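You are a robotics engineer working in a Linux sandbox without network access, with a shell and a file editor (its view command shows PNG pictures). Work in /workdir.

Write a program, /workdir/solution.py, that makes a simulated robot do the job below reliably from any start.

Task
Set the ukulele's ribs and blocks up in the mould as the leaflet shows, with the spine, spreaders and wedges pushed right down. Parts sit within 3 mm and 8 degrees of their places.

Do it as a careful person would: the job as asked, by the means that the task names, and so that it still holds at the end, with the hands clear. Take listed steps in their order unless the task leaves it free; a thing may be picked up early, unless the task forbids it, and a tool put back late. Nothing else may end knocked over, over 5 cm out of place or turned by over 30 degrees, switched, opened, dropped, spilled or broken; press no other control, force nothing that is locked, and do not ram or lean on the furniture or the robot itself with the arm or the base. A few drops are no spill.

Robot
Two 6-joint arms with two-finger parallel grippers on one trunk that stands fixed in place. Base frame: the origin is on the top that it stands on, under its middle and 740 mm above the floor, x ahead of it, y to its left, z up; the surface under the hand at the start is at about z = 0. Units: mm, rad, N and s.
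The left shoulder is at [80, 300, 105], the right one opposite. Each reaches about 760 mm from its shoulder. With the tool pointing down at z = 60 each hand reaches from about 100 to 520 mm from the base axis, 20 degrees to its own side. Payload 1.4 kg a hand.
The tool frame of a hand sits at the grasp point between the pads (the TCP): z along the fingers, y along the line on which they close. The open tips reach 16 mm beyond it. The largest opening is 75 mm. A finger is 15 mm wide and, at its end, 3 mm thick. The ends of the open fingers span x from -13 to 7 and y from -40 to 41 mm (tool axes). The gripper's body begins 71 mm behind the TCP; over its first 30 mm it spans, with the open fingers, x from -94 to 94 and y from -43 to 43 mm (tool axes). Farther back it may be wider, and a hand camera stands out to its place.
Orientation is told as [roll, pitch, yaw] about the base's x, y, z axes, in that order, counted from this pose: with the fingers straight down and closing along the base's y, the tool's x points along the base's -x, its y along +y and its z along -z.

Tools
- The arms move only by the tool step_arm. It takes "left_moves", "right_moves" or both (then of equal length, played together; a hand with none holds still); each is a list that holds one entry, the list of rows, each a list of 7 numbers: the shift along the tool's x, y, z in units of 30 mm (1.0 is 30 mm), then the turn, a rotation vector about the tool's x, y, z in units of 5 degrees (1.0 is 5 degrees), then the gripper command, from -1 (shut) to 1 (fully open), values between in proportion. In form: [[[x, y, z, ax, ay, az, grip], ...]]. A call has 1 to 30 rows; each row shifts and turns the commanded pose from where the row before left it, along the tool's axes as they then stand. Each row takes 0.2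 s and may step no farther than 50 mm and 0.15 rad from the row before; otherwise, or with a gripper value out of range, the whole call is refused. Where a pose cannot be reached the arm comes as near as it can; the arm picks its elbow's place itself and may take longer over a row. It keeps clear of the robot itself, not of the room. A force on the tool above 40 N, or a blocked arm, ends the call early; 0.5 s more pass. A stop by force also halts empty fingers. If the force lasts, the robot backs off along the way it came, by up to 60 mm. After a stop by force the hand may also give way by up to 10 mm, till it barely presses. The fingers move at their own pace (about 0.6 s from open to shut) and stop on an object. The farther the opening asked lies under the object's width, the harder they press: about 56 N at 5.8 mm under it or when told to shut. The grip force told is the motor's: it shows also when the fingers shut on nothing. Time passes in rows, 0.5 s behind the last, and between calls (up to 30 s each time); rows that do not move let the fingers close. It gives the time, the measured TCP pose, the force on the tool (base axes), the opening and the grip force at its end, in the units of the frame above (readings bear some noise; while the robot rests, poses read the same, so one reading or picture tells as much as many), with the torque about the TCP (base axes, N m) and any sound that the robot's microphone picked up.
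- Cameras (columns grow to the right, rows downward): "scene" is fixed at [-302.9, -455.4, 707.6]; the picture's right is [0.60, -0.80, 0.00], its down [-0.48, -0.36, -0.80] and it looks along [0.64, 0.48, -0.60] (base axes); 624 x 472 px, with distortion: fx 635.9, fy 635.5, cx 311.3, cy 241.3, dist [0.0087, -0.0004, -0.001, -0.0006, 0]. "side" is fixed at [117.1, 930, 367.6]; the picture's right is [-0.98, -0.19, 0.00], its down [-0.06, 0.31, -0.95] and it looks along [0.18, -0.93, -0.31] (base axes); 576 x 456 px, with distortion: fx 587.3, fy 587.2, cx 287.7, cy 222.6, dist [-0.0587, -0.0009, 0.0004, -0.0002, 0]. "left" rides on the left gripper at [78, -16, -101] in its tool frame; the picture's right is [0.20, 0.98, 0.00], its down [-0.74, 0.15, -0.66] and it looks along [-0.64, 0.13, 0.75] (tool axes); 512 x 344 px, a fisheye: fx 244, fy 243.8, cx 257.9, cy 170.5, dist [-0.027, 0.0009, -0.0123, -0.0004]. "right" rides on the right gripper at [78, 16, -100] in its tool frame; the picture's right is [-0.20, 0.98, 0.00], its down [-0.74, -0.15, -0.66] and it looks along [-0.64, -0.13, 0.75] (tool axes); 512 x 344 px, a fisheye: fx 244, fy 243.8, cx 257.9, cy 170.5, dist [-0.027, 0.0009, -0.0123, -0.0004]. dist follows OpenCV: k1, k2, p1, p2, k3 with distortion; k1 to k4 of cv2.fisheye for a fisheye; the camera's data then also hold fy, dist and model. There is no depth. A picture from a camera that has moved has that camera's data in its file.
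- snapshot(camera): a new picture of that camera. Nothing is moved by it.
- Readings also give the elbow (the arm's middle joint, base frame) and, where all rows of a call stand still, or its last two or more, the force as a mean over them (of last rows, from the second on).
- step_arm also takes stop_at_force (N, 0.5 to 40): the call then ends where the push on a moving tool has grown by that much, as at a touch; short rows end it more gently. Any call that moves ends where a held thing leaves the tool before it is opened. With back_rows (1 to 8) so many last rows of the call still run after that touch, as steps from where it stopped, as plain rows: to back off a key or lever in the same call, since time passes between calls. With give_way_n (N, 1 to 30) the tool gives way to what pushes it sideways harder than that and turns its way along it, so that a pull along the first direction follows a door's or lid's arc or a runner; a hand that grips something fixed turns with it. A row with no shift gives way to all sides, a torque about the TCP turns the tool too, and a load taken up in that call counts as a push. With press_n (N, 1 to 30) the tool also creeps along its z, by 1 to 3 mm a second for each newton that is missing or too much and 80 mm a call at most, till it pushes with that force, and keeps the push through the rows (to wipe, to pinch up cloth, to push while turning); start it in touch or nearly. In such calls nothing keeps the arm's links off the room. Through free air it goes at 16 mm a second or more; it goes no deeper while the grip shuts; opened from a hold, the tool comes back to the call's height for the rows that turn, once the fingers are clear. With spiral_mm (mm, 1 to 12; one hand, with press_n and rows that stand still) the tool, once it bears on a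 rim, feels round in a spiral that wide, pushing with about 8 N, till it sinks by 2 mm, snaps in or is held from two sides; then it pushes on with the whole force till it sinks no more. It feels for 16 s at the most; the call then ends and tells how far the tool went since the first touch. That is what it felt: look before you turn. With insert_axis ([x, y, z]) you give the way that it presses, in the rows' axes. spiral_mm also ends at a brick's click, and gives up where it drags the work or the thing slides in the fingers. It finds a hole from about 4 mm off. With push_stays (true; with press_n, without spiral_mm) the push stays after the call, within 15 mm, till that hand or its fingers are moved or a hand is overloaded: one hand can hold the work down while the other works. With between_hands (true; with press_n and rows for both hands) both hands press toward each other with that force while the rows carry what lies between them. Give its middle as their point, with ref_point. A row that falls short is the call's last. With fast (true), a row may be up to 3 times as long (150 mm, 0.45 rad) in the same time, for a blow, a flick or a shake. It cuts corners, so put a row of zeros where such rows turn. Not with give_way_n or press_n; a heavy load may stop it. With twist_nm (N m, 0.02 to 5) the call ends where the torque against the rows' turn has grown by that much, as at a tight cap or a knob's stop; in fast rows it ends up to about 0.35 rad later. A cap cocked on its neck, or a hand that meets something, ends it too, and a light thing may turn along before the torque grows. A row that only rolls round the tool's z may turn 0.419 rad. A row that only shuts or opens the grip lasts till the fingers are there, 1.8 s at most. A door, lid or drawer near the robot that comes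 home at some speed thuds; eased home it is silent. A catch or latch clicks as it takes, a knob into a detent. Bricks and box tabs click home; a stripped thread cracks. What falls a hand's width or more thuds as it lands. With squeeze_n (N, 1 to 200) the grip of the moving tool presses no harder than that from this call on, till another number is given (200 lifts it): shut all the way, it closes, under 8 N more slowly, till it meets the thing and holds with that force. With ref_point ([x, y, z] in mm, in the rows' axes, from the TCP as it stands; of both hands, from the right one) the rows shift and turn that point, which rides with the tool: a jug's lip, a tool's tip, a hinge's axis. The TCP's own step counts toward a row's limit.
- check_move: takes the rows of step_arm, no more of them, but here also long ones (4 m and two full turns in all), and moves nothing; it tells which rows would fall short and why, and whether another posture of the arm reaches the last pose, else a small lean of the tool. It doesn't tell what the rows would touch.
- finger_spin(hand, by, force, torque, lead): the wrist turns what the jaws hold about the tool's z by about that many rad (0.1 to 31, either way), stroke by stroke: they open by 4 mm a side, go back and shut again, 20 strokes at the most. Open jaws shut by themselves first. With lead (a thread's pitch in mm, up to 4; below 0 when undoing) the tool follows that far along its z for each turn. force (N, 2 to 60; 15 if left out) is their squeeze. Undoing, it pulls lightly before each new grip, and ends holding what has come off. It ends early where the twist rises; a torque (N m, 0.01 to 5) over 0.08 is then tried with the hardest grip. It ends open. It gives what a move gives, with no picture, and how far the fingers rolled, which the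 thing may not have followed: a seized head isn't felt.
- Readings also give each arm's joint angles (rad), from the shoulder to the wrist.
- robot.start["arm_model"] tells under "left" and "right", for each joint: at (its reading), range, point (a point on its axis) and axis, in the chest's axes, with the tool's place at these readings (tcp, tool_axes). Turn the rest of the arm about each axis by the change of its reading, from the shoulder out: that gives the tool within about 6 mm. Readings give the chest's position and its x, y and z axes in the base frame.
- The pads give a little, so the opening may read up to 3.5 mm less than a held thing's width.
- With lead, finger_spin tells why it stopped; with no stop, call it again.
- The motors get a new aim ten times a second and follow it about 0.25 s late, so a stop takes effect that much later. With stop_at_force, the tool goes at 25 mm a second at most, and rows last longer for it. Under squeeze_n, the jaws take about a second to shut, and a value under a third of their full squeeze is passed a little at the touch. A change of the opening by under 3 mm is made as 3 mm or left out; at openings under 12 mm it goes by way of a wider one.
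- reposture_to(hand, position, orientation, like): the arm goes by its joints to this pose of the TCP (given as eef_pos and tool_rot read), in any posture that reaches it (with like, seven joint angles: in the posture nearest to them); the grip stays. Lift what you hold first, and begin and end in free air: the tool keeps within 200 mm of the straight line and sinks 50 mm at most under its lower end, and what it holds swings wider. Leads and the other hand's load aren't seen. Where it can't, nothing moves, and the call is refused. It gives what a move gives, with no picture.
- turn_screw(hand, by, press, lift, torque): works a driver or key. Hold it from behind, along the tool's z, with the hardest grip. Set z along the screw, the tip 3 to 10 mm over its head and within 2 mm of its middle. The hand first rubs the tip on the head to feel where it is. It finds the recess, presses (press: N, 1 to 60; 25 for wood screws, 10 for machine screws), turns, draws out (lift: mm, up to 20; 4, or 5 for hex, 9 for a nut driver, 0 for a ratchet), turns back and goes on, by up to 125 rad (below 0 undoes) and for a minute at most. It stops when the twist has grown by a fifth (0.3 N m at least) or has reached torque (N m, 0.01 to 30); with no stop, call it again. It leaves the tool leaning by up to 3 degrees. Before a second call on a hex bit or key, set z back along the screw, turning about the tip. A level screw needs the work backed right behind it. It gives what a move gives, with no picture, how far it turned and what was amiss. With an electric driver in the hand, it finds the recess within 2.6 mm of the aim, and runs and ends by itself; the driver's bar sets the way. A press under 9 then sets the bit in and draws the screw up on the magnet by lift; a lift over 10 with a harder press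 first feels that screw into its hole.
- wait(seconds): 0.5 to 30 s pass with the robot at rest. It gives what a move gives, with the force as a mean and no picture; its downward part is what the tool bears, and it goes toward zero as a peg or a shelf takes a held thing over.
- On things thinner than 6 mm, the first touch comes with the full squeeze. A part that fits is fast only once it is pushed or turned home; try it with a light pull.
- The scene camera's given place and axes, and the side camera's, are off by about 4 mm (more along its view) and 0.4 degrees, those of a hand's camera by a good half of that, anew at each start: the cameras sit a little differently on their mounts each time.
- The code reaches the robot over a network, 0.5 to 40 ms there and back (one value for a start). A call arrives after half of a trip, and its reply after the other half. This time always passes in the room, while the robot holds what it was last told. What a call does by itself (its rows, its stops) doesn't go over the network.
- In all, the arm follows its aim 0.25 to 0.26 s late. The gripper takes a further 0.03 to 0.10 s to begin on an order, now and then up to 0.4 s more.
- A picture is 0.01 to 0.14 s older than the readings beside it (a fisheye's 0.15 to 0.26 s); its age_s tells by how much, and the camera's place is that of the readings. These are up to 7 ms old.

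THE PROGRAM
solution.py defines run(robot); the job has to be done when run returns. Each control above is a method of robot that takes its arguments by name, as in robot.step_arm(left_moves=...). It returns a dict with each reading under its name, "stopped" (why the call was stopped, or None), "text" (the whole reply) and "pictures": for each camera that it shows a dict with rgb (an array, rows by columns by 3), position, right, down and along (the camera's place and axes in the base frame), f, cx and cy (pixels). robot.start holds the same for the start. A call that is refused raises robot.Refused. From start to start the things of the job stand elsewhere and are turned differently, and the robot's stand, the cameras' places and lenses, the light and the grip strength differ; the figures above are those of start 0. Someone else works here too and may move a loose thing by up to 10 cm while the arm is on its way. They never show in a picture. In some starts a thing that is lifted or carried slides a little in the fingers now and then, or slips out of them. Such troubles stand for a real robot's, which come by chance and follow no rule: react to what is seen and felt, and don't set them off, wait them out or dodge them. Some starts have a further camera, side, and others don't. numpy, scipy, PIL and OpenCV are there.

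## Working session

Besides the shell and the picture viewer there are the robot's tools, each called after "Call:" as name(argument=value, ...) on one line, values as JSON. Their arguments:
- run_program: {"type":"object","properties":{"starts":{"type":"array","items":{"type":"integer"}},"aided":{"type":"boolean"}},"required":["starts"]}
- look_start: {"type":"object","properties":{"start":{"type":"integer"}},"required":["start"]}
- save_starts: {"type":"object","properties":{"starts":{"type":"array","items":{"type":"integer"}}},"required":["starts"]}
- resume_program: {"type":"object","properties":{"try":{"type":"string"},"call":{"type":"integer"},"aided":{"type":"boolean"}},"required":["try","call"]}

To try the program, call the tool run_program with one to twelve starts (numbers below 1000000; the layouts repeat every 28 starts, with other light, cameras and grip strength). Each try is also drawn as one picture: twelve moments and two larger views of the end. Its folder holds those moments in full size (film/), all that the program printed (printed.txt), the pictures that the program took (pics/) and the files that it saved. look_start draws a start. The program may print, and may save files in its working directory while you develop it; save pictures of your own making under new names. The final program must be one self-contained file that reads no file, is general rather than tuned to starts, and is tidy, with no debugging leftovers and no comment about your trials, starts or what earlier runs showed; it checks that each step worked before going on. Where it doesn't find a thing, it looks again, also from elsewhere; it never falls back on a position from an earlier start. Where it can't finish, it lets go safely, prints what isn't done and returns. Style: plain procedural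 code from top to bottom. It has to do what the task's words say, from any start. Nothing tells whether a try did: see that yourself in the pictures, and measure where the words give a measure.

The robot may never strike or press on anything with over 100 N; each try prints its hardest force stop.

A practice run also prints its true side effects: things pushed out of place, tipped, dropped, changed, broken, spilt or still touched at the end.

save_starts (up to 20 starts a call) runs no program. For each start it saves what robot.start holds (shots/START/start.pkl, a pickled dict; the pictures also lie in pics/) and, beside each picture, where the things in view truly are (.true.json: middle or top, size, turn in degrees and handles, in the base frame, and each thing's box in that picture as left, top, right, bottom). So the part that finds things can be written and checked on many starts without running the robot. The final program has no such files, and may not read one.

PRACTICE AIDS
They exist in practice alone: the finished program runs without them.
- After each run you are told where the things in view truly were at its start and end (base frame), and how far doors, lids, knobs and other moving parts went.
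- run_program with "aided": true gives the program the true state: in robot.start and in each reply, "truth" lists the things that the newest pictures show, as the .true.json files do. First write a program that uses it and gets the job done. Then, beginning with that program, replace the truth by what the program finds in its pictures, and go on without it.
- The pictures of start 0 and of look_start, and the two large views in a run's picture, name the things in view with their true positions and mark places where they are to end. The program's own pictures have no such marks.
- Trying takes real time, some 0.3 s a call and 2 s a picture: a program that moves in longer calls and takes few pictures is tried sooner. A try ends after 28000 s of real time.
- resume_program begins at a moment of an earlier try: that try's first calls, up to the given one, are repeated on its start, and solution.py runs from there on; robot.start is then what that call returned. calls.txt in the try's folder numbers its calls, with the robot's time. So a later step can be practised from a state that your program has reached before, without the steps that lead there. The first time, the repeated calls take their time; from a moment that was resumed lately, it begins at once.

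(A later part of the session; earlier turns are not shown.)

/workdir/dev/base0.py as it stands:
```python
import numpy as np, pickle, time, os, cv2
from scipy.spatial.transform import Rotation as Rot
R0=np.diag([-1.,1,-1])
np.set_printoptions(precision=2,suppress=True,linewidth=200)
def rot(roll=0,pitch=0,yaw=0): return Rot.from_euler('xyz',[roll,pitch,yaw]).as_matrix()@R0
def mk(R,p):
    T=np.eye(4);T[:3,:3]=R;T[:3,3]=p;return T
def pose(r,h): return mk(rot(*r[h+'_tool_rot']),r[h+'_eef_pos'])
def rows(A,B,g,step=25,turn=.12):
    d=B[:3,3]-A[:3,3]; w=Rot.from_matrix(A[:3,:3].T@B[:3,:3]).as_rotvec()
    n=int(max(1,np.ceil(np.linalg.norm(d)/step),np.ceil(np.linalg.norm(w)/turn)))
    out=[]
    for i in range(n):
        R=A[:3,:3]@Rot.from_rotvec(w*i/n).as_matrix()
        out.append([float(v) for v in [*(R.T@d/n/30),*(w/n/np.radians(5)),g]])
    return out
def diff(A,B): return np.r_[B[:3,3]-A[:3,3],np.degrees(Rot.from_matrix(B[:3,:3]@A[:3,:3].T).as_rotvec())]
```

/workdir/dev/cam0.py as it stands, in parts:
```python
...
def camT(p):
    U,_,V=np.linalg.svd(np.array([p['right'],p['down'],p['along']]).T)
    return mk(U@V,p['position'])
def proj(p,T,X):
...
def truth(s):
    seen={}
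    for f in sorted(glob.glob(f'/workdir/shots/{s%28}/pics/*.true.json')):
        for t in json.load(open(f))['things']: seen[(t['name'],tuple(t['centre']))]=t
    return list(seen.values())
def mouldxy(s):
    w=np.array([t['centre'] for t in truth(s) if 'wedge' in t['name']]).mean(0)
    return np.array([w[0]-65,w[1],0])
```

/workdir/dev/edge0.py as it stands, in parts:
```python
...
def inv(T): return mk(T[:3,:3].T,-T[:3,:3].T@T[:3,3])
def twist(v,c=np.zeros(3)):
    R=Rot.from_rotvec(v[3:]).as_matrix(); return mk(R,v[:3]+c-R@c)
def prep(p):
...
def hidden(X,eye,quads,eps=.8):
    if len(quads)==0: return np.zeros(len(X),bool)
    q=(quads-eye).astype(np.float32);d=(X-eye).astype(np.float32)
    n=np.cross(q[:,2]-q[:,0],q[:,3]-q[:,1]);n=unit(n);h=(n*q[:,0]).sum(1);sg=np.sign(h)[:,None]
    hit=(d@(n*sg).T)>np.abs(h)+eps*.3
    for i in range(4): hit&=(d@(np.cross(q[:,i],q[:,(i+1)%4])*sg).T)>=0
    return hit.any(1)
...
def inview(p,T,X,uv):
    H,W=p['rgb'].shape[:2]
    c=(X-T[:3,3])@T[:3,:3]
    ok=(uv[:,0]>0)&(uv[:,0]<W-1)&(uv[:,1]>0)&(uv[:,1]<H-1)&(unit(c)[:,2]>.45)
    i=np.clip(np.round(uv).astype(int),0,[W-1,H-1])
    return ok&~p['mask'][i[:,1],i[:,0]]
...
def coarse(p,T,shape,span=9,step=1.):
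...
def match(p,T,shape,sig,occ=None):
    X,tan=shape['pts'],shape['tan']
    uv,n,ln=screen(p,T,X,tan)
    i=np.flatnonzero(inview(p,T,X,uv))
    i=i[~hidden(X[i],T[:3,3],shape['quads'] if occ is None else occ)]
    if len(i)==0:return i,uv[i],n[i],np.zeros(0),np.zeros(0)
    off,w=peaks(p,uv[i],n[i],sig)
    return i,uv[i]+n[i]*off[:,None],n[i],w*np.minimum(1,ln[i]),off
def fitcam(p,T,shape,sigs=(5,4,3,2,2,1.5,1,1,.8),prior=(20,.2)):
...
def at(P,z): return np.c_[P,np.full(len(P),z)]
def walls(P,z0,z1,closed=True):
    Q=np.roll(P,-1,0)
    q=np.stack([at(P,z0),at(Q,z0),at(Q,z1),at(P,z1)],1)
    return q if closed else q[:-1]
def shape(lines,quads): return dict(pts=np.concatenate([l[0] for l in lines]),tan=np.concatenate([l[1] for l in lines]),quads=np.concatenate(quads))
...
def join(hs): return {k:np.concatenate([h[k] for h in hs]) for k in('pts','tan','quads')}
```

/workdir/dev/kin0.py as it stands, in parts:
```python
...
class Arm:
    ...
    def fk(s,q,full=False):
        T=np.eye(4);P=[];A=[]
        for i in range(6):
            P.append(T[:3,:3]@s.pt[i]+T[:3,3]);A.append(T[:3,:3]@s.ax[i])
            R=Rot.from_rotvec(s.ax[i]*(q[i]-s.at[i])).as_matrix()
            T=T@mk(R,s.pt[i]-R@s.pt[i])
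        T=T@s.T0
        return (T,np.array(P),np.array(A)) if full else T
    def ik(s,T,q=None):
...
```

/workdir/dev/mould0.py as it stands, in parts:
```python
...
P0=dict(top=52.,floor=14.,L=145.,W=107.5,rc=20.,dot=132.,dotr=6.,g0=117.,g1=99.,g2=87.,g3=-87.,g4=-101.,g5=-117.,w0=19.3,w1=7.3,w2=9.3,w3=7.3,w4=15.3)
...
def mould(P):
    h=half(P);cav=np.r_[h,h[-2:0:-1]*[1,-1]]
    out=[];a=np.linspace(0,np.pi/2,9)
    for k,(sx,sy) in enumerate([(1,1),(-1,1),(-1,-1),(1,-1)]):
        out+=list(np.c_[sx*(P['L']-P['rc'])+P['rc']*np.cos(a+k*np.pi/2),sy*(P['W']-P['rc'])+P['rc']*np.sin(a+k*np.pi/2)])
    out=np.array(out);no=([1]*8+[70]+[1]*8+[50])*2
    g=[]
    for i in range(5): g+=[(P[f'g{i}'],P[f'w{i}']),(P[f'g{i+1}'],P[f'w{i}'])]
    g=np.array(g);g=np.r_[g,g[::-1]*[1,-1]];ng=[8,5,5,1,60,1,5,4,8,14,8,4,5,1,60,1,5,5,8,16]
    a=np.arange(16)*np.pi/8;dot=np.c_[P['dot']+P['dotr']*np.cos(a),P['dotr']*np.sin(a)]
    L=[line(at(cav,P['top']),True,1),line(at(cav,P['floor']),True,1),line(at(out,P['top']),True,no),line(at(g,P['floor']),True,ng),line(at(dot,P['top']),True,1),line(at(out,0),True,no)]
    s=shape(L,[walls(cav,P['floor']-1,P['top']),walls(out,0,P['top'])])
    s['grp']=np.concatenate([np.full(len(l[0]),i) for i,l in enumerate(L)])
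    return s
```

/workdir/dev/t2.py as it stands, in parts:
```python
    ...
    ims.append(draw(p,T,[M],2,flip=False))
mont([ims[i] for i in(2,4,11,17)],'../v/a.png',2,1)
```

View /workdir/v/a.png

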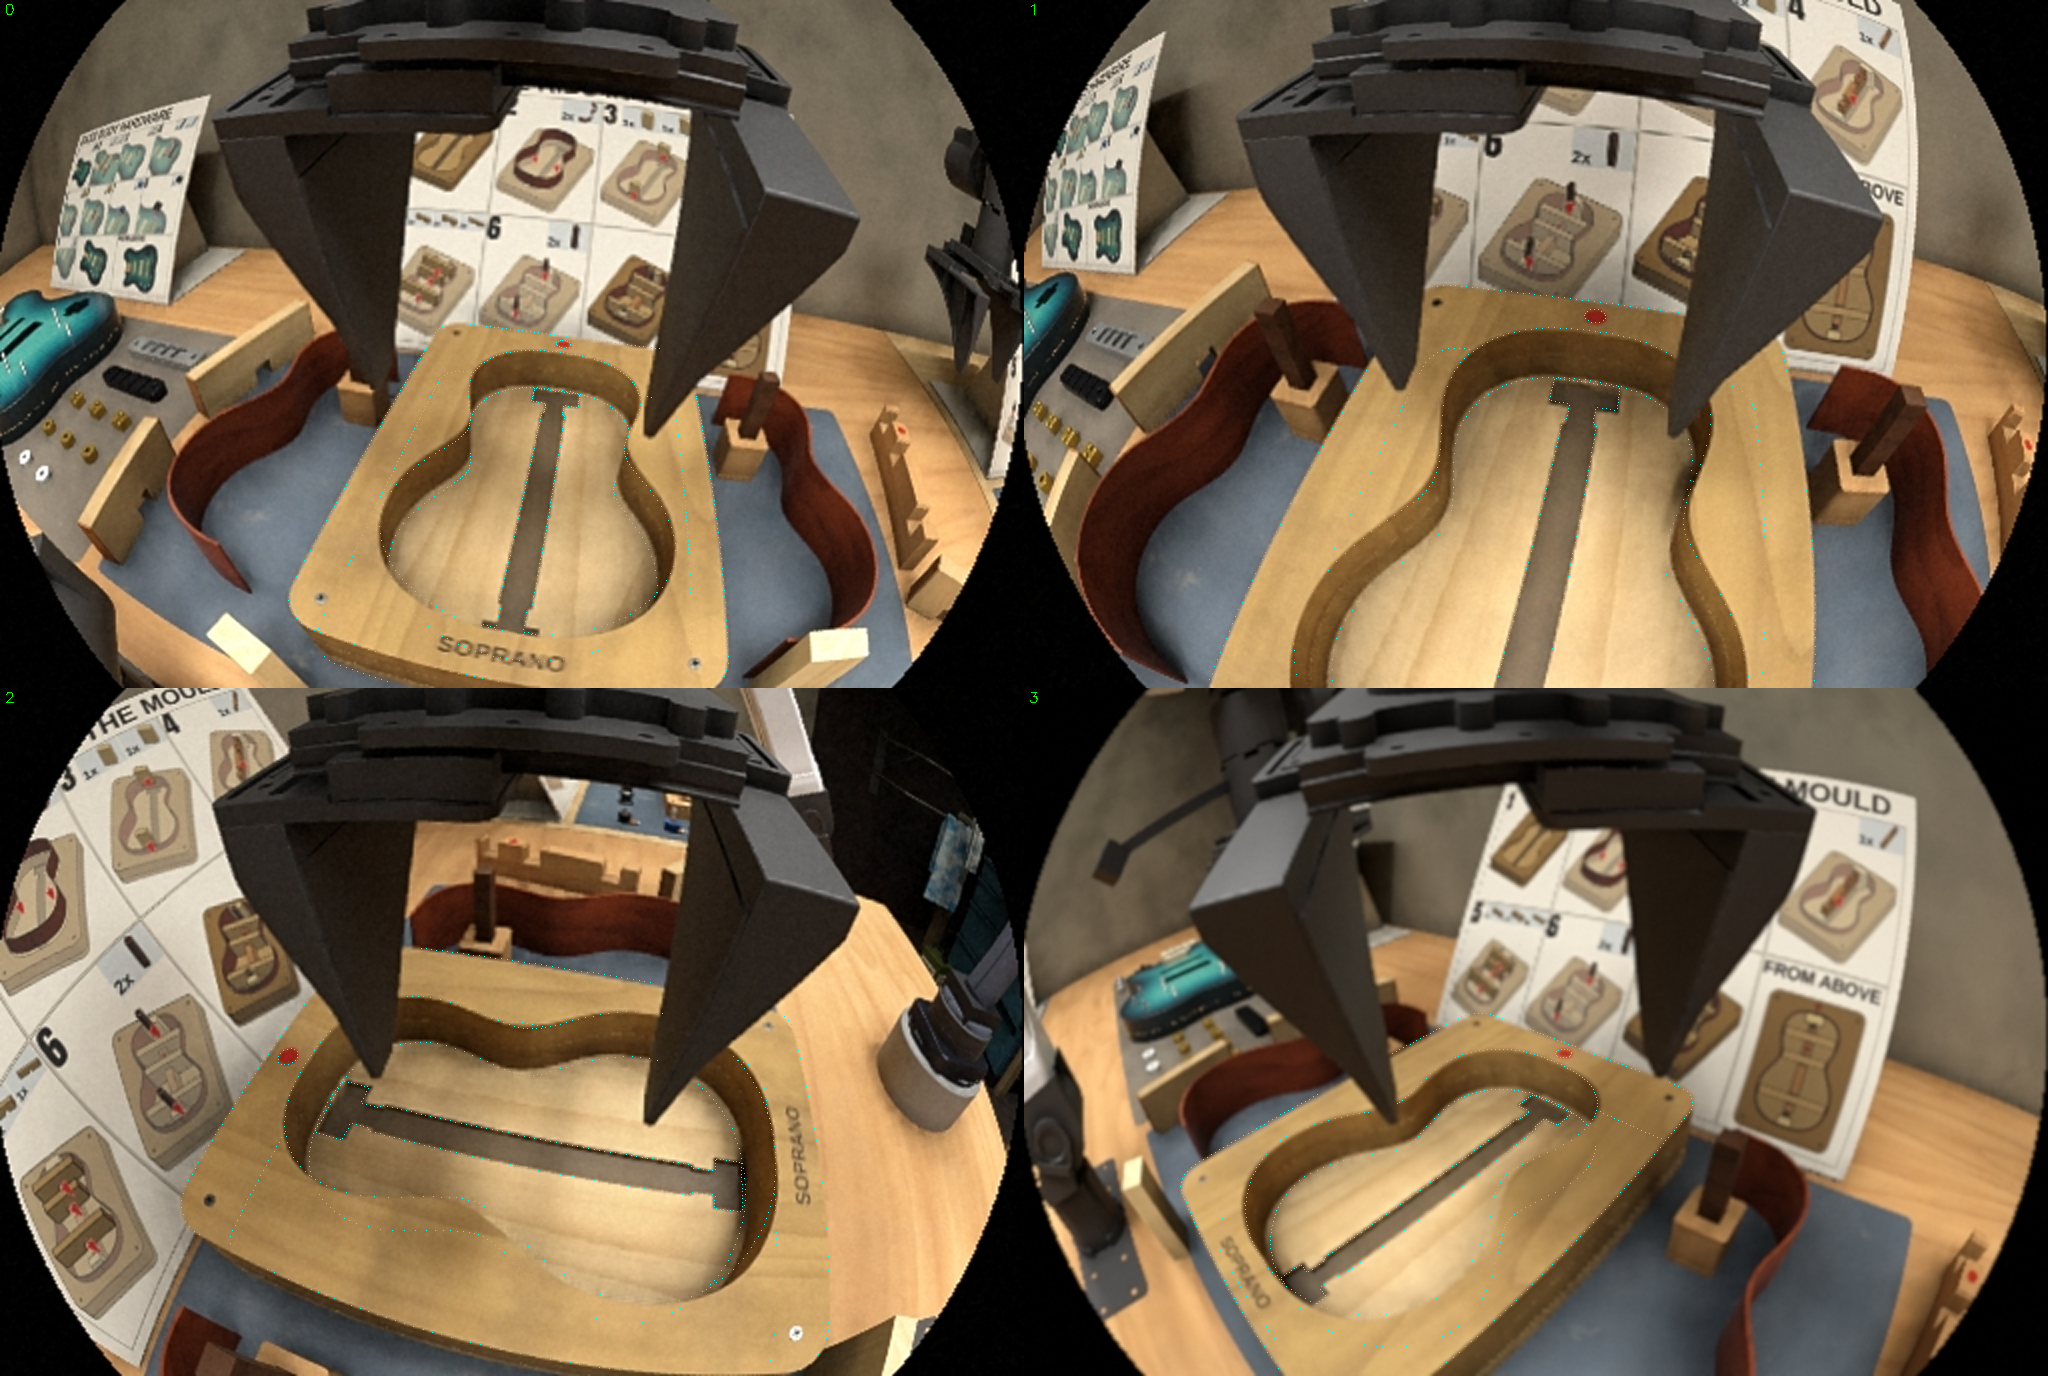

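```bash
cd /workdir/dev; cat > ex2.py <<'E'
import sys; sys.path.insert(0,'/workdir/dev')
from base0 import *
from kin0 import Arm,J
def run(robot):
    r=robot.start;log=[r];steps=[]
    w=np.array([t['centre'] for t in r['truth'] if 'wedge' in t['name']]).mean(0);m=np.array([w[0]-65,w[1],0])
    arm={h:Arm(r['arm_model'][h],np.array(r['chest position'])) for h in('left','right')}
    cmd={h:pose(r,h) for h in arm};home=dict(cmd)
    rng=np.random.default_rng(int(m[1])+1000)
    def go(h,T,snap=True,still=1):
        nonlocal r
        rw=rows(cmd[h],T,1,30,.14)+[[0,0,0,0,0,0,1]]*still
        for k in range(0,len(rw),30): r=robot.step_arm(**{h+'_moves':[rw[k:k+30]]})
        cmd[h]=T
        if r['stopped']:print(r['stopped'])
        if snap:
            s=robot.snapshot(camera=h);log.append((h,r,s,T))
    for h,sg in(('left',1),('right',-1)):
        go(h,mk(rot(0,-.2,0),[300,sg*280,160]))
        P=[]
        while len(P)<36:
            p=m+[rng.uniform(-130,50),sg*rng.uniform(-40,200),rng.uniform(128,175)]
            if abs(p[1]-m[1])<60 and p[0]>m[0]-70: p[2]-=rng.uniform(0,40)
            az=np.arctan2(p[1]-sg*300,p[0]-60);tm=np.arctan2(m[1]-p[1],m[0]+40-p[0])
            yaw=tm+rng.uniform(-1,1)
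            if abs(yaw)>1.8:continue
            T=mk(Rot.from_rotvec(rng.normal(0,.08,3)+rng.uniform(0,.25)*np.array([np.sin(az),-np.cos(az),0])).as_matrix()@rot(0,0,yaw),p)
            q,mg=arm[h].ik(T)
            if mg>.06:P.append((yaw,T))
        P.sort(key=lambda a:-sg*a[0])
        for y,T in P:
            if min(T[2,3],cmd[h][2,3])<128:
                U=cmd[h].copy();U[2,3]=max(128,U[2,3]);go(h,U,False,0);U=T.copy();U[2,3]=max(128,U[2,3]);go(h,U,False,0)
            go(h,T)
        T=mk(rot(0,-.1,-sg*.5),m+[-10,sg*30,125]);go(h,T);q0,_=arm[h].ik(T)
        if h=='left':
          for j in range(6):
            for a in list(np.arange(1,9))+list(np.arange(7,-9,-1))+list(np.arange(-7,1)):
                q=q0.copy();q[j]+=a*.006
                go(h,arm[h].fk(q),a%4==0,0);steps.append((j,q,r))
        go(h,mk(rot(0,-.2,0),[300,sg*280,160]),False)
    pickle.dump((log,steps),open('log.pkl','wb'))
E
cp ex2.py ../solution.py
```

```text
(no output)
```

Call:
run_program(starts=[2,24], aided=true)

```text
start 2: the program ran to its end; ended at 292 s after 432 calls; force stops 0; side effects: none; picture: runs/004_start2/film.png
truly, at the start (base frame, mm): bent mahogany rib middle [310.0, -160.0, 28.0], turned -90.0 degrees; bent mahogany rib middle [310.0, 200.0, 28.0], turned 90.0 degrees; wide neck block middle [155.0, -135.0, 36.0], turned -117.0 degrees; narrow tail block middle [123.0, 49.0, 36.0], turned 175.0 degrees; notched spine middle [368.0, -305.0, 20.0], turned 80.0 degrees; long spreader middle [379.0, 308.0, 24.0], turned -31.0 degrees; short spreader middle [101.0, -144.0, 24.0], turned 98.0 degrees; medium spreader middle [211.0, 294.0, 24.0], turned -9.0 degrees; walnut wedge middle [375.0, -132.0, 48.0], turned 0.0 degrees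; walnut wedge middle [375.0, 172.0, 48.0], turned 0.0 degrees; brass saddle middle [278.0, 356.0, 7.0], turned -90.0 degrees; silver bridge bar middle [387.0, 440.0, 6.0], turned 0.0 degrees; black tailpiece middle [330.0, 440.0, 6.0], turned 0.0 degrees; brass saddle middle [278.0, 404.0, 7.0], turned -90.0 degrees; brass thumb nut middle [228.0, 358.0, 5.0], turned -90.0 degrees; brass saddle middle [278.0, 452.0, 7.0], turned -90.0 degrees
truly, at the end (base frame, mm): bent mahogany rib middle [310.0, -160.0, 28.0], turned -90.0 degrees; bent mahogany rib middle [310.0, 200.0, 28.0], turned 90.0 degrees; wide neck block middle [155.0, -135.0, 36.0], turned -117.0 degrees; narrow tail block middle [123.0, 49.0, 36.0], turned 175.0 degrees; notched spine middle [368.0, -305.0, 20.0], turned 80.0 degrees; long spreader middle [379.0, 308.0, 24.0], turned -31.0 degrees; short spreader middle [101.0, -144.0, 24.0], turned 98.0 degrees; medium spreader middle [211.0, 294.0, 24.0], turned -9.0 degrees; walnut wedge middle [375.0, -132.0, 48.0], turned 0.0 degrees; walnut wedge middle [375.0, 172.0, 48.0], turned 0.0 degrees; brass saddle middle [278.0, 356.0, 7.0], turned -90.0 degrees; brass thumb nut middle [228.0, 358.0, 5.0], turned -90.0 degrees; brass saddle middle [278.0, 404.0, 7.0], turned -90.0 degrees; brass thumb nut middle [228.0, 407.0, 5.0], turned -90.0 degrees; black tailpiece middle [330.0, 440.0, 6.0], turned 0.0 degrees; brass saddle middle [278.0, 452.0, 7.0], turned -90.0 degrees

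start 24: the program ran to its end; ended at 303 s after 434 calls; force stops 0; side effects: none; picture: runs/004_start24/film.png
truly, at the start (base frame, mm): bent mahogany rib middle [360.0, -110.0, 28.0], turned -90.0 degrees; bent mahogany rib middle [360.0, 250.0, 28.0], turned 90.0 degrees; wide neck block middle [217.0, -97.0, 36.0], turned -124.0 degrees; narrow tail block middle [89.0, 156.0, 36.0], turned 156.0 degrees; notched spine middle [384.0, -217.0, 20.0], turned 160.0 degrees; long spreader middle [422.0, 359.0, 24.0], turned 30.0 degrees; short spreader middle [187.0, -200.0, 24.0], turned -93.0 degrees; medium spreader middle [198.0, 366.0, 24.0], turned 52.0 degrees; walnut wedge middle [425.0, -82.0, 48.0], turned 0.0 degrees; walnut wedge middle [425.0, 222.0, 48.0], turned 0.0 degrees; brass saddle middle [328.0, 406.0, 7.0], turned -90.0 degrees; brass thumb nut middle [278.0, 408.0, 5.0], turned -90.0 degrees; brass saddle middle [328.0, 454.0, 7.0], turned -90.0 degrees; black tailpiece middle [380.0, 490.0, 6.0], turned 0.0 degrees; silver bridge bar middle [437.0, 490.0, 6.0], turned 0.0 degrees; brass thumb nut middle [278.0, 457.0, 5.0], turned -90.0 degrees
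truly, at the end (base frame, mm): bent mahogany rib middle [360.0, -110.0, 28.0], turned -90.0 degrees; bent mahogany rib middle [360.0, 250.0, 28.0], turned 90.0 degrees; wide neck block middle [217.0, -97.0, 36.0], turned -124.0 degrees; narrow tail block middle [89.0, 156.0, 36.0], turned 156.0 degrees; notched spine middle [384.0, -217.0, 20.0], turned 160.0 degrees; long spreader middle [422.0, 359.0, 24.0], turned 30.0 degrees; short spreader middle [187.0, -200.0, 24.0], turned -93.0 degrees; medium spreader middle [198.0, 366.0, 24.0], turned 52.0 degrees; walnut wedge middle [425.0, -82.0, 48.0], turned 0.0 degrees; walnut wedge middle [425.0, 222.0, 48.0], turned 0.0 degrees; brass saddle middle [328.0, 406.0, 7.0], turned -90.0 degrees; brass thumb nut middle [278.0, 408.0, 5.0], turned -90.0 degrees; black jack socket middle [328.0, -485.0, 11.0], turned -90.0 degrees; brass saddle middle [328.0, 454.0, 7.0], turned -90.0 degrees; brass thumb nut middle [278.0, 457.0, 5.0], turned -90.0 degrees; blue tone potentiometer middle [259.0, -485.0, 18.0], turned -90.0 degrees
```

```bash
cd /workdir/dev; python3 - <<'E'
import re
s=open('mould0.py').read()
s=s.replace("    s=shape(L,[walls(cav,P['floor']-1,P['top']),walls(out,0,P['top'])])",
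"""    c2=cav[::2];o2=c2*np.minimum((P['L']-6)/(np.abs(c2[:,:1])+1e-9),(P['W']-6)/(np.abs(c2[:,1:])+1e-9))
    cap=np.stack([at(c,P['top']) for c in(c2*1.01,np.roll(c2,-1,0)*1.01,np.roll(o2,-1,0),o2)],1)
    s=shape(L,[walls(cav,P['floor']-1,P['top']),walls(out,0,P['top']),cap])""")
open('mould0.py','w').write(s)
E
cat > ba0.py <<'E'
from mould0 import *
def bundle(views,build,P,free,sigs,verbose=True,lam=1e-3,wfun=None):
    """views: list of [p,T]; shape parameters P[free] and all poses are fitted"""
    P=dict(P)
    for sig in sigs:
        S=build(P);D=[]
        for k in free:
            Q=dict(P);Q[k]+=.05;D.append((build(Q)['pts']-S['pts'])/.05)
        D=np.array(D);H=np.eye(len(free))*lam;g=np.zeros(len(free));keep=[];se=sw=0
        for v in views:
            p,T=v[0],v[1];i,tg,n,w,off=match(p,T,S,sig);X=S['pts'][i]
            if wfun is not None: w=w*wfun(S,i,T)
            f=lambda a:((proj(p,T@twist(a),X)-tg)*n).sum(1)
            r=f(np.zeros(6));e=np.array([.1]*3+[1e-3]*3)
            J=np.array([(f(np.eye(6)[k]*e[k])-r)/e[k] for k in range(6)]).T
            G=np.array([(((proj(p,T,X+np.eye(3)[k]*.1)-tg)*n).sum(1)-r)/.1 for k in range(3)]).T
            K=np.einsum('kij,ij->ik',D[:,i],G)
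            A=np.linalg.inv(J.T@(J*w[:,None])+np.diag([1e-3]*3+[10]*3));B=J.T@(K*w[:,None]);a=J.T@(w*r)
            H+=K.T@(K*w[:,None])-B.T@A@B;g+=K.T@(w*r)-B.T@A@a;keep.append((A,B,a));se+=(w*off**2).sum();sw+=w.sum()
        d=-np.linalg.solve(H,g)
        for k,x in zip(free,d):P[k]+=x
        for v,(A,B,a) in zip(views,keep):v[1]=v[1]@twist(-A@(a+B@d))
        if verbose:print(sig,round(np.sqrt(se/sw),3),int(sw),round(np.abs(d).max(),2))
    return P
E
cat > t3.py <<'E'
from ba0 import *
M=mould(P0);V=[]
for s in(2,24):
    log,steps=pickle.load(open(f'../runs/004_start{s}/log.pkl','rb'));m=mouldxy(s)
    for h,r,sn,C in log[1:]:
        p=prep(sn['pictures'][h]);T0=camT(p);T0[:3,3]-=m
        T=coarse(p,T0,M);T,n,q,e=fitcam(p,T,M)
        V.append([p,T,T0,s,h,r,C,n,q])
print(np.round([v[8] for v in V],2))
G=[v for v in V if v[8]>.33 and v[7]>350]
P=bundle(G,mould,P0,[k for k in P0 if k not in('L','top')],[3,2,2,1.5,1,1,.8,.8],wfun=lambda S,i,T:S['grp'][i]!=5)
print({k:round(float(v),2) for k,v in P.items()})
for v in V: v[0].pop('lab');v[0].pop('mask')
pickle.dump((P,V),open('ba1.pkl','wb'))
E
time python3 t3.py
```

```text
[0.42 0.45 0.55 0.62 0.47 0.54 0.53 0.49 0.55 0.45 0.4  0.38 0.55 0.49 0.36 0.5  0.49 0.42 0.42 0.42 0.42 0.5  0.45 0.37 0.34 0.38 0.4  0.44 0.44 0.47 0.5  0.53 0.4  0.41 0.51 0.36 0.53 0.55 0.55
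 0.54 0.56 0.55 0.55 0.55 0.54 0.56 0.57 0.55 0.56 0.58 0.57 0.56 0.55 0.55 0.55 0.51 0.55 0.55 0.55 0.55 0.56 0.55 0.49 0.55 0.55 0.54 0.52 0.56 0.49 0.51 0.52 0.54 0.52 0.56 0.55 0.51 0.56 0.55
 0.52 0.5  0.54 0.5  0.52 0.54 0.54 0.52 0.42 0.53 0.49 0.53 0.51 0.5  0.52 0.43 0.49 0.4  0.45 0.48 0.56 0.52 0.48 0.54 0.41 0.36 0.5  0.5  0.43 0.48 0.36 0.53 0.41 0.43 0.52 0.47 0.48 0.58 0.45
 0.5  0.4  0.54 0.4  0.44 0.45 0.54 0.44 0.45 0.52 0.54 0.52 0.55 0.47 0.49 0.56 0.53 0.57 0.43 0.52 0.43 0.5  0.42 0.57 0.46 0.43 0.42 0.5  0.43 0.41 0.54 0.56 0.45 0.54 0.53 0.4  0.56 0.5  0.42
 0.54 0.42 0.47 0.42 0.5  0.56 0.56 0.57 0.57 0.57 0.55 0.56 0.53 0.55 0.58 0.58 0.58 0.58 0.57 0.56 0.54 0.56 0.55 0.59 0.58 0.55 0.54 0.52 0.53 0.53 0.54 0.57 0.56 0.56 0.56 0.55 0.53 0.53 0.54
 0.54 0.54 0.53 0.55 0.55 0.55 0.54 0.56 0.52 0.54 0.54 0.55 0.56 0.56 0.56 0.38 0.51 0.45 0.53 0.53 0.5  0.57 0.4  0.44 0.51 0.49 0.48 0.49 0.6  0.46 0.43 0.49 0.42 0.54 0.51 0.62 0.47 0.48 0.51
 0.42 0.51 0.5  0.6  0.49 0.46 0.51 0.4  0.53 0.48 0.43 0.51 0.49 0.62]
3 1.041 99969 4.21
2 0.555 103810 1.37
2 0.41 106705 0.94
1.5 0.326 106395 0.46
1 0.276 104402 0.43
1 0.268 104828 0.54
0.8 0.244 103423 0.31
0.8 0.239 103634 0.06
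{'top': 52.0, 'floor': 16.69, 'L': 145.0, 'W': 107.97, 'rc': 20.66, 'dot': 132.82, 'dotr': 5.06, 'g0': 114.42, 'g1': 97.05, 'g2': 84.4, 'g3': -86.62, 'g4': -98.72, 'g5': -115.68, 'w0': 19.16, 'w1': 7.37, 'w2': 9.34, 'w3': 7.4, 'w4': 15.23, 'r0': 118.86, 'r1': 119.55, 'r2': 119.47, 'r3': 116.45, 'r4': 109.42, 'r5': 93.38, 'r6': 69.3, 'r7': 57.81, 'r8': 56.25, 'r9': 60.63, 'r10': 71.57, 'r11': 86.02, 'r12': 99.75, 'r13': 112.04, 'r14': 119.49, 'r15': 120.78, 'r16': 120.02, 'r17': 118.57}
real	0m56.580s
user	1m48.258s
sys	0m2.097s
```

```bash
cd /workdir/dev; cat > t4.py <<'E'
from ba0 import *
from kin0 import Arm,J,rot
from scipy.optimize import least_squares
P,V=pickle.load(open('ba1.pkl','rb'))
def lg(T): return np.r_[T[:3,3],Rot.from_matrix(T[:3,:3]).as_rotvec()]
for s in(2,24):
  log,steps=pickle.load(open(f'../runs/004_start{s}/log.pkl','rb'));m=mouldxy(s)
  for h in('left','right'):
    a=Arm(log[0]['arm_model'][h],np.array(log[0]['chest position']));D=[]
    for p,T,T0,s_,h_,r,C,n,ql in V:
        if s_==s and h_==h and ql>.36 and n>450:
            q=np.array(r[h+'_joint angles'])[J];R=mk(rot(*r[h+'_tool_rot']),r[h+'_eef_pos'])
            q,_=a.ik(R,q);qc,_=a.ik(C,q);F,Pt,A=a.fk(q,True)
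            ms=[(2,(Pt[1]+Pt[2])/2,1.4),(3,(Pt[2]+Pt[3])/2,1.),(4,Pt[3],.5),(5,Pt[4],.4),(6,app(F,np.array([-35,0,-90])),.7)]
            tau=np.array([sum(np.cross(c-Pt[j],[0,0,-9.81e-3*w])@A[j] for k,c,w in ms if k>j) for j in range(6)])
            D.append((q,qc-q,tau,T,inv(R)@camT(p)))
    mount=D[0][4]
    raw=np.array([np.r_[T[:3,3]+m-(a.fk(q)@mount)[:3,3],np.degrees(Rot.from_matrix(T[:3,:3]@(a.fk(q)@mount)[:3,:3].T).as_rotvec())] for q,e,t,T,_ in D])
    print(s,h,len(D),'raw',raw.mean(0),raw.std(0))
    def res(x,full=False):
        o=[]
        for q,e,tau,T,_ in D:
            C=twist(np.r_[x[:3],x[3:6]/100],m)@a.fk(q+x[12:18]/100+x[18:24]*tau/100+x[24:30]*np.tanh(e/.003)/100)@mount@twist(np.r_[x[6:9],x[9:12]/100])
            o.append(np.r_[T[:3,3]*(1+x[30]/100)+m-C[:3,3],200*Rot.from_matrix(T[:3,:3]@C[:3,:3].T).as_rotvec()])
        return np.array(o) if full else np.r_[np.ravel(o),x/pri*.5]
    for name,pri in(('off',np.r_[[5,5,5],[.01]*3,[3]*3,[.5]*3,[4]*6,[1e-4]*6,[1e-4]*6,1]),('+grav',np.r_[[5,5,5],[.01]*3,[3]*3,[.5]*3,[4]*6,[2]*6,[1e-4]*6,1]),('+lash',np.r_[[5,5,5],[.01]*3,[3]*3,[.5]*3,[4]*6,[2]*6,[1]*6,1])):
        x=least_squares(res,np.zeros(31),loss='soft_l1').x;o=res(x,True)
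        print('  ',name,1.48*np.median(np.abs(o),0))
    print('   base',x[:3],'mount',x[6:12],'scale',x[30],'\n   off',x[12:18],'grav',x[18:24],'lash',x[24:30])
E
time python3 t4.py
cat > t5.py <<'E'
from ba0 import *
from kin0 import Arm,J,rot
for s in (2,):
  log,steps=pickle.load(open(f'../runs/004_start{s}/log.pkl','rb'))
  a=Arm(log[0]['arm_model']['left'],np.array(log[0]['chest position']))
  q0=steps[-1][1]
  for j in range(6):
    S=[x for x in steps if x[0]==j]
    if j==0:print('cmd ',' '.join('%3d'%round(1000*(q[j]-q0[j])) for _,q,r in S))
    print('j',j+1,' ',' '.join('%3d'%round(1000*(np.array(r['left_joint angles'])[J][j]-q0[j])) for _,q,r in S))
E
python3 t5.py; sed -i 's/in (2,)/in (24,)/' t5.py; python3 t5.py
```

```text
2 left 85 raw [-5.61 -5.9   0.87  0.24 -2.51  0.89] [1.53 1.34 1.35 0.4  0.39 0.34]
   off [1.03 0.84 0.47 0.76 0.71 0.78]
   +grav [0.95 0.79 0.54 0.74 0.71 0.76]
   +lash [0.58 0.66 0.45 0.8  0.51 0.68]
   base [-6.76 -0.99  6.46] mount [-0.22  2.06 -3.21 -0.38  0.27  0.2 ] scale -0.09762680879269277 
   off [ 0.94 -0.55 -1.6  -5.08  3.07  2.17] grav [0.   0.09 0.71 1.36 3.61 1.3 ] lash [-0.26 -0.11 -0.03 -0.37 -0.33 -0.33]
2 right 36 raw [-3.53  2.26 -3.61  0.46 -1.56 -0.27] [2.04 2.06 1.33 0.5  0.54 0.6 ]
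   off [0.96 1.6  0.75 2.03 1.68 2.42]
   +grav [1.2  1.46 1.03 1.93 1.26 2.38]
   +lash [0.82 1.03 0.93 1.27 0.92 1.92]
   base [-7.54  3.42  8.33] mount [-2.62 -0.15  0.53 -0.34  0.25  0.33] scale -0.19040066288411137 
   off [-0.23 -1.34 -0.05 -6.21  1.6  -0.49] grav [ 0.    0.13  0.82  0.87  2.38 -1.28] lash [-0.12  0.01  0.07 -0.64 -0.46 -0.92]
24 left 86 raw [ 6.39  3.81  0.36  2.35  1.73 -1.52] [1.84 1.36 1.31 0.43 0.4  0.23]
   off [0.66 0.78 0.52 0.75 0.59 0.51]
   +grav [0.61 0.71 0.49 0.76 0.59 0.53]
   +lash [0.5  0.5  0.39 0.4  0.48 0.53]
   base [11.96 -1.71 -3.42] mount [-0.57  0.19  0.72 -0.01  0.12  0.17] scale -0.2927473528106013 
   off [ 0.69 -0.92  1.41  3.87  1.41 -2.09] grav [ 0.    0.1  -0.15  2.24  4.97  0.04] lash [-0.31 -0.12 -0.02 -0.23 -0.35 -0.22]
24 right 32 raw [ 3.76 -8.51  1.67 -4.01 -1.2   3.13] [7.82 3.4  5.79 0.59 0.78 0.43]
   off [0.95 0.89 0.85 1.66 1.25 1.05]
   +grav [1.   0.86 0.72 1.66 1.44 1.05]
   +lash [0.74 0.86 0.8  1.31 1.04 0.81]
   base [8.84 2.72 5.47] mount [-5.49 -0.38 -3.75 -1.01 -0.22 -0.1 ] scale 0.6748623032643097 
   off [ 1.93 -0.44  5.3   2.81  5.22 -4.77] grav [-0.    0.04 -0.64 -0.56  3.57  1.11] lash [-0.33 -0.22 -0.65 -0.57 -0.48 -0.55]
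cmd    6  12  18  24  30  36  42  48  42  36  30  24  18  12   6   0  -6 -12 -18 -24 -30 -36 -42 -48 -42 -36 -30 -24 -18 -12  -6   0
j 1    12  15  17  19  19  28  31  43  43  38  38  33  31  19  17  10   8  -6  -9 -14 -20 -30 -35 -40 -40 -39 -35 -35 -30 -18 -13  -6
j 2   -12  -5   0   2  14  16  16  28  28  28  28  26  26  26  26  24  24  24  16  14   2   0  -9 -12 -12 -12 -12 -10 -12 -10 -10 -10
j 3    -3  -3  -1   0  11  11  21  33  32  32  32  32  18  18   9   2   2   2  -7 -12 -22 -22 -35 -35 -35 -35 -35 -35 -33 -28 -28 -22
j 4    -8  -8  -1   6   8  17  22  27  31  31  31  31  29  29  29  27  22  15  10  -4  -6  -9 -13 -25 -25 -25 -25 -25 -23 -25 -23 -13
j 5    10  12  14  14  15  19  29  31  31  29  29  29  28  26  26  17  15   7  -2  -4 -12 -18 -21 -30 -32 -30 -30 -28 -28 -25 -25 -14
j 6    -3  -1   2   8  15  20  23  36  37  37  37  36  34  34  22  20  16   8   1  -1 -17 -20 -20 -34 -36 -36 -36 -34 -31 -27 -18 -13
cmd    6  12  18  24  30  36  42  48  42  36  30  24  18  12   6   0  -6 -12 -18 -24 -30 -36 -42 -48 -42 -36 -30 -24 -18 -12  -6   0
j 1     9  10  14  16  24  28  33  40  40  37  35  33  26  21  14  10   3  -4 -12 -16 -19 -30 -37 -38 -38 -35 -33 -32 -25 -19 -11  -7
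j 2    -8  -4  -4   6  10  22  22  32  32  32  32  32  32  32  32  31  31  24  22  15   8  -4  -6  -8 -10 -10 -10 -10  -8  -8  -8  -8
j 3    -2  -2   3  10  12  17  28  33  33  33  33  30  28  12  12  12  -2  -9 -14 -21 -25 -26 -38 -52 -52 -52 -52 -44 -44 -42 -37 -28
j 4     0   0  16  18  21  25  37  39  40  39  39  37  37  37  35  26  23  21  12  11   4  -5  -7 -15 -17 -19 -17 -17 -17 -17 -17 -10
j 5    12  13  15  15  17  17  19  22  22  22  22  20  19  19  17  17  15   7   5  -4  -6 -14 -16 -27 -27 -27 -25 -25 -23 -21 -21 -20
j 6    -5  -2   0   2  14  17  23  30  31  31  31  30  30  24  19  12   7   0  -7  -7 -16 -19 -30 -33 -35 -35 -35 -33 -30 -28 -23 -17
real	1m24.252s
user	1m38.094s
sys	0m0.267s
```

```bash
cd /workdir/dev; cat > ex3.py <<'E'
import sys; sys.path.insert(0,'/workdir/dev')
from base0 import *
from kin0 import Arm,J
np.set_printoptions(precision=1,suppress=True,linewidth=200)
def run(robot):
    r=robot.start;h='left'
    a=Arm(r['arm_model'][h],np.array(r['chest position']));cmd=pose(r,h)
    rng=np.random.default_rng(1)
    def path(Ts,**kw):
        nonlocal r,cmd
        rw=[]
        for T in Ts: rw+=rows(cmd,T,1,45,.145);cmd=T
        for k in range(0,len(rw),30): r=robot.step_arm(left_moves=[rw[k:k+30]],**kw)
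        if r['stopped']:print(r['stopped'])
    def qn(): return a.ik(pose(r,h),np.array(r[h+'_joint angles'])[J])[0]
    T=mk(rot(0,-.1,-.3),[300,100,125]);path([T,T]);q0,_=a.ik(T)
    for j in(0,1,2,3):
        o=[]
        path([a.fk(q0-.03*np.eye(6)[j])]*2)
        for k in range(30):
            path([a.fk(q0+(.01+.001*k)*np.eye(6)[j])]);o.append(1000*(qn()-q0)[j])
        print('ramp',j+1,np.array(o))
    band=np.array([8,20,16,18,18,14])*1e-3
    for name,amps,hold in(('none',[],1),('d12',np.linspace(1.8,.5,12),1),('d24',np.linspace(1.8,.4,24),1),('d10x2',np.linspace(1.5,.5,10),2),('big',np.linspace(3,.5,20),1)):
        E=[]
        for k in range(8):
            q=q0+rng.normal(0,.02,6)
            path([a.fk(q)]+[a.fk(q+band*A*(-1)**i) for i,A in enumerate(amps) for _ in range(hold)]+[a.fk(q)])
            E.append(np.r_[1000*(qn()-q),diff(a.fk(q),pose(r,h))[:3]])
        print(name,'mean',np.mean(E,0),'sd',np.std(E,0))
    for j in(0,1,2,3):
        path([a.fk(q0+band*A*(-1)**i) for i,A in enumerate(np.linspace(2,.5,14))]+[a.fk(q0)])
        o=[]
        for A in np.arange(.6,3,.15):
            q1=qn();path([a.fk(qc:=q1*np.eye(6)[j]+q0*(1-np.eye(6)[j])+A*band*np.eye(6)[j]),a.fk(qc-A*band*np.eye(6)[j])]);o.append(1000*(qn()-q1)[j])
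        print('pulse',j+1,np.array(o))
    for k in range(3):
        r=robot.wait(seconds=3);print(1000*(qn()-q0),r['left_wrist_force'])
E
cp ex3.py ../solution.py
```

```text
(no output)
```

Call:
run_program(starts=[2], aided=true)

```text
start 2: the program ran to its end; ended at 399 s after 252 calls; force stops 0; side effects: none; picture: runs/005_start2/film.png
truly, at the start (base frame, mm): bent mahogany rib middle [310.0, -160.0, 28.0], turned -90.0 degrees; bent mahogany rib middle [310.0, 200.0, 28.0], turned 90.0 degrees; wide neck block middle [155.0, -135.0, 36.0], turned -117.0 degrees; narrow tail block middle [123.0, 49.0, 36.0], turned 175.0 degrees; notched spine middle [368.0, -305.0, 20.0], turned 80.0 degrees; long spreader middle [379.0, 308.0, 24.0], turned -31.0 degrees; short spreader middle [101.0, -144.0, 24.0], turned 98.0 degrees; medium spreader middle [211.0, 294.0, 24.0], turned -9.0 degrees; walnut wedge middle [375.0, -132.0, 48.0], turned 0.0 degrees; walnut wedge middle [375.0, 172.0, 48.0], turned 0.0 degrees; brass saddle middle [278.0, 356.0, 7.0], turned -90.0 degrees; silver bridge bar middle [387.0, 440.0, 6.0], turned 0.0 degrees; black tailpiece middle [330.0, 440.0, 6.0], turned 0.0 degrees; brass saddle middle [278.0, 404.0, 7.0], turned -90.0 degrees; brass thumb nut middle [228.0, 358.0, 5.0], turned -90.0 degrees; brass saddle middle [278.0, 452.0, 7.0], turned -90.0 degrees
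truly, at the end (base frame, mm): bent mahogany rib middle [310.0, -160.0, 28.0], turned -90.0 degrees; bent mahogany rib middle [310.0, 200.0, 28.0], turned 90.0 degrees; wide neck block middle [155.0, -135.0, 36.0], turned -117.0 degrees; narrow tail block middle [123.0, 49.0, 36.0], turned 175.0 degrees; notched spine middle [368.0, -305.0, 20.0], turned 80.0 degrees; long spreader middle [379.0, 308.0, 24.0], turned -31.0 degrees; short spreader middle [101.0, -144.0, 24.0], turned 98.0 degrees; medium spreader middle [211.0, 294.0, 24.0], turned -9.0 degrees; walnut wedge middle [375.0, -132.0, 48.0], turned 0.0 degrees; walnut wedge middle [375.0, 172.0, 48.0], turned 0.0 degrees; leaflet middle [571.0, 19.0, 133.0], turned -89.0 degrees; brass saddle middle [278.0, 356.0, 7.0], turned -90.0 degrees; black jack socket middle [278.0, -535.0, 11.0], turned -90.0 degrees; brass thumb nut middle [228.0, 358.0, 5.0], turned -90.0 degrees; blue tone potentiometer middle [209.0, -535.0, 18.0], turned -90.0 degrees; brass saddle middle [278.0, 404.0, 7.0], turned -90.0 degrees
ramp 1 [ 0.7  0.7  1.3  1.7  1.9  2.1  2.7  2.7  5.8  8.1  8.3  8.9 11.2 13.6 13.4 15.8 16.9 16.9 17.2 17.4 17.4 19.  20.7 20.9 21.1 24.4 26.6 28.4 28.6 28.8]
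ramp 2 [-1.5  0.3  0.3  0.6  0.3  0.3  1.   2.2  2.5  1.2  1.5  5.1  5.4  5.5  5.7  5.4  5.4  7.5  7.3  8.7  8.7  9.  18.7 20.1 20.2 20.2 20.9 21.2 21.2 19.5]
ramp 3 [-10.9  -4.4  -3.7  -3.7  -1.4   3.5   4.2   4.2   3.    3.7   8.1   8.4   9.1  11.2  11.9  12.3  12.6  12.9  13.3  13.3  14.   14.2  16.7  19.7  21.4  21.7  21.7  22.4  22.4  24.5]
ramp 4 [-14.7 -10.7 -10.6 -10.   -9.5 -10.3  -9.9 -12.   -5.8  -4.7  -2.1  -2.2  -1.7  -2.3  -2.3  -1.9  -1.5   4.6   4.6   5.    5.    5.4   5.9   3.7   6.    6.3   6.4   6.3   6.2   6.5]
none mean [-1.8 16.2  0.1 -5.6 -2.7 -6.6  1.5 -0.7 -4.8] sd [ 6.4 12.1  4.4 14.6  9.7  8.9  3.   2.3  3.3]
d12 mean [-6.2  8.  -2.4 -5.5  0.6 -4.7  3.   0.5 -1.9] sd [1.9 4.4 3.8 4.1 2.  2.7 0.9 0.3 1.3]
d24 mean [-5.6  9.6 -2.6 -6.3  0.8 -4.5  3.2  0.2 -2.3] sd [2.1 2.9 4.2 2.2 1.  2.1 0.9 0.7 1. ]
d10x2 mean [-5.3 11.2 -1.7 -8.2  1.  -2.6  3.3 -0.1 -3. ] sd [2.2 2.6 4.3 2.9 1.6 2.4 0.9 0.8 1.2]
big mean [-5.1 17.8 -3.3 -5.1  4.  -0.1  3.3  0.3 -4.6] sd [1.9 4.  4.8 3.3 1.9 3.7 0.8 0.8 1.1]
pulse 1 [-4.  -0.4 -0.2 -0.  -0.6 -0.9 -0.4 -0.6  0.   0.   0.2 -0.4 -0.4  0.   0.2 -0.8]
pulse 2 [ 1.   0.   2.   0.5  8.3 13.  11.4 11.9 19.6 14.7 18.8 19.6 21.9 17.7 20.6 25. ]
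pulse 3 [-0.9  0.1  0.2  0.2  0.2  0.4 -0.5  1.6  0.   0.8  0.8  1.4  1.5 -0.4 -1.1  0.8]
pulse 4 [ 0.1 -0.4 -0.1  0.1 -0.   0.   0.   0.1 -0.   0.3 -0.  -0.1  0.1 -0.2 -0.1  2.8]
[ -7.9  11.1  -5.4 -10.5   1.3  -5.1] [0.6, -0.2, -0.5]
[ -8.6  10.7  -5.3 -11.   -0.7  -5.8] [-0.4, -0.2, 0.1]
[ -8.8  11.   -5.7 -10.9  -0.7  -5.9] [-0.7, 0.3, -0.4]
```

```bash
cd /workdir/dev; cat > t6.py <<'E'
from ba0 import *
P,V=pickle.load(open('ba1.pkl','rb'))
def Tz(x,y,yaw,z=0): return mk(Rot.from_euler('z',yaw).as_matrix(),[x,y,z])
rowsi=[]
for name,ax in(('spine',1),('long',1),('medium',1),('short',1),('neck',1),('tail',1),('neck',0),('wedge',1),('wedge',0)):
    c=[]
    for p,T,T0,s,h,r,C,n,q in V:
        if q<.4 or n<450:continue
        prep(p)
        for t in truth(s):
            if name in t['name'] and 'tailp' not in t['name']:
                m=mouldxy(s);W=Tz(t['centre'][0]-m[0],t['centre'][1]-m[1],np.radians(t['yaw']));sz=t['size']
                Tc=inv(W)@T;sg=np.sign(Tc[ax,3]);H=t['foot_top_z'][1]
                g=np.zeros((40,3));g[:,1-ax]=np.tile(np.linspace(-.5,.5,8),5)*sz[1-ax];g[:,2]=np.repeat(np.linspace(0,H,5),8);g[:,ax]=sg*sz[ax]/2
                uv=proj(p,Tc,g);vis=inview(p,Tc,g,uv)&~hidden(app(W,g),T[:3,3],mould(P)['quads'])
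                if vis.mean()>(.93 if name!='wedge' else .5): c.append((cv2.contourArea(cv2.convexHull(uv.astype(np.float32))),p,Tc,sg,sz,H))
        p.pop('lab')
    c.sort(key=lambda a:-a[0]);ims=[]
    for A,p,Tc,sg,sz,H in c[:2]:
        u=np.arange(-sz[1-ax]/2-8,sz[1-ax]/2+8,.25);z=np.arange(H+8,-8,-.25)
        X=np.zeros((len(z),len(u),3));X[...,1-ax]=u[None];X[...,2]=z[:,None];X[...,ax]=sg*sz[ax]/2
        uv=proj(p,Tc,X).astype(np.float32);ims.append(cv2.remap(p['rgb'],uv[...,0],uv[...,1],cv2.INTER_CUBIC))
    print(name,len(c),[round(np.sqrt(a[4][1-ax]*a[5]/a[0]),2) for a in c[:2]])
    if ims:rowsi.append(np.hstack(ims))
def hs(L):
    H=max(i.shape[0] for i in L);return np.hstack([np.pad(i,((0,H-i.shape[0]),(0,4),(0,0))) for i in L])
def vs(L):
    W=max(i.shape[1] for i in L);return np.vstack([np.pad(i,((0,4),(0,W-i.shape[1]),(0,0))) for i in L])
cv2.imwrite('../v/a.png',vs(rowsi[:2]+[hs(rowsi[2:4]),hs(rowsi[4:])])[...,::-1])
E
time python3 t6.py
```

```text
spine 102 [np.float64(1.9), np.float64(1.9)]
long 32 [np.float64(1.63), np.float64(1.66)]
medium 23 [np.float64(1.46), np.float64(1.47)]
short 44 [np.float64(1.44), np.float64(1.56)]
neck 27 [np.float64(1.24), np.float64(1.38)]
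tail 31 [np.float64(1.18), np.float64(1.24)]
neck 12 [np.float64(1.19), np.float64(1.36)]
wedge 336 [np.float64(1.31), np.float64(1.37)]
wedge 341 [np.float64(1.07), np.float64(1.07)]
real	1m29.562s
user	1m28.371s
sys	0m2.369s
```

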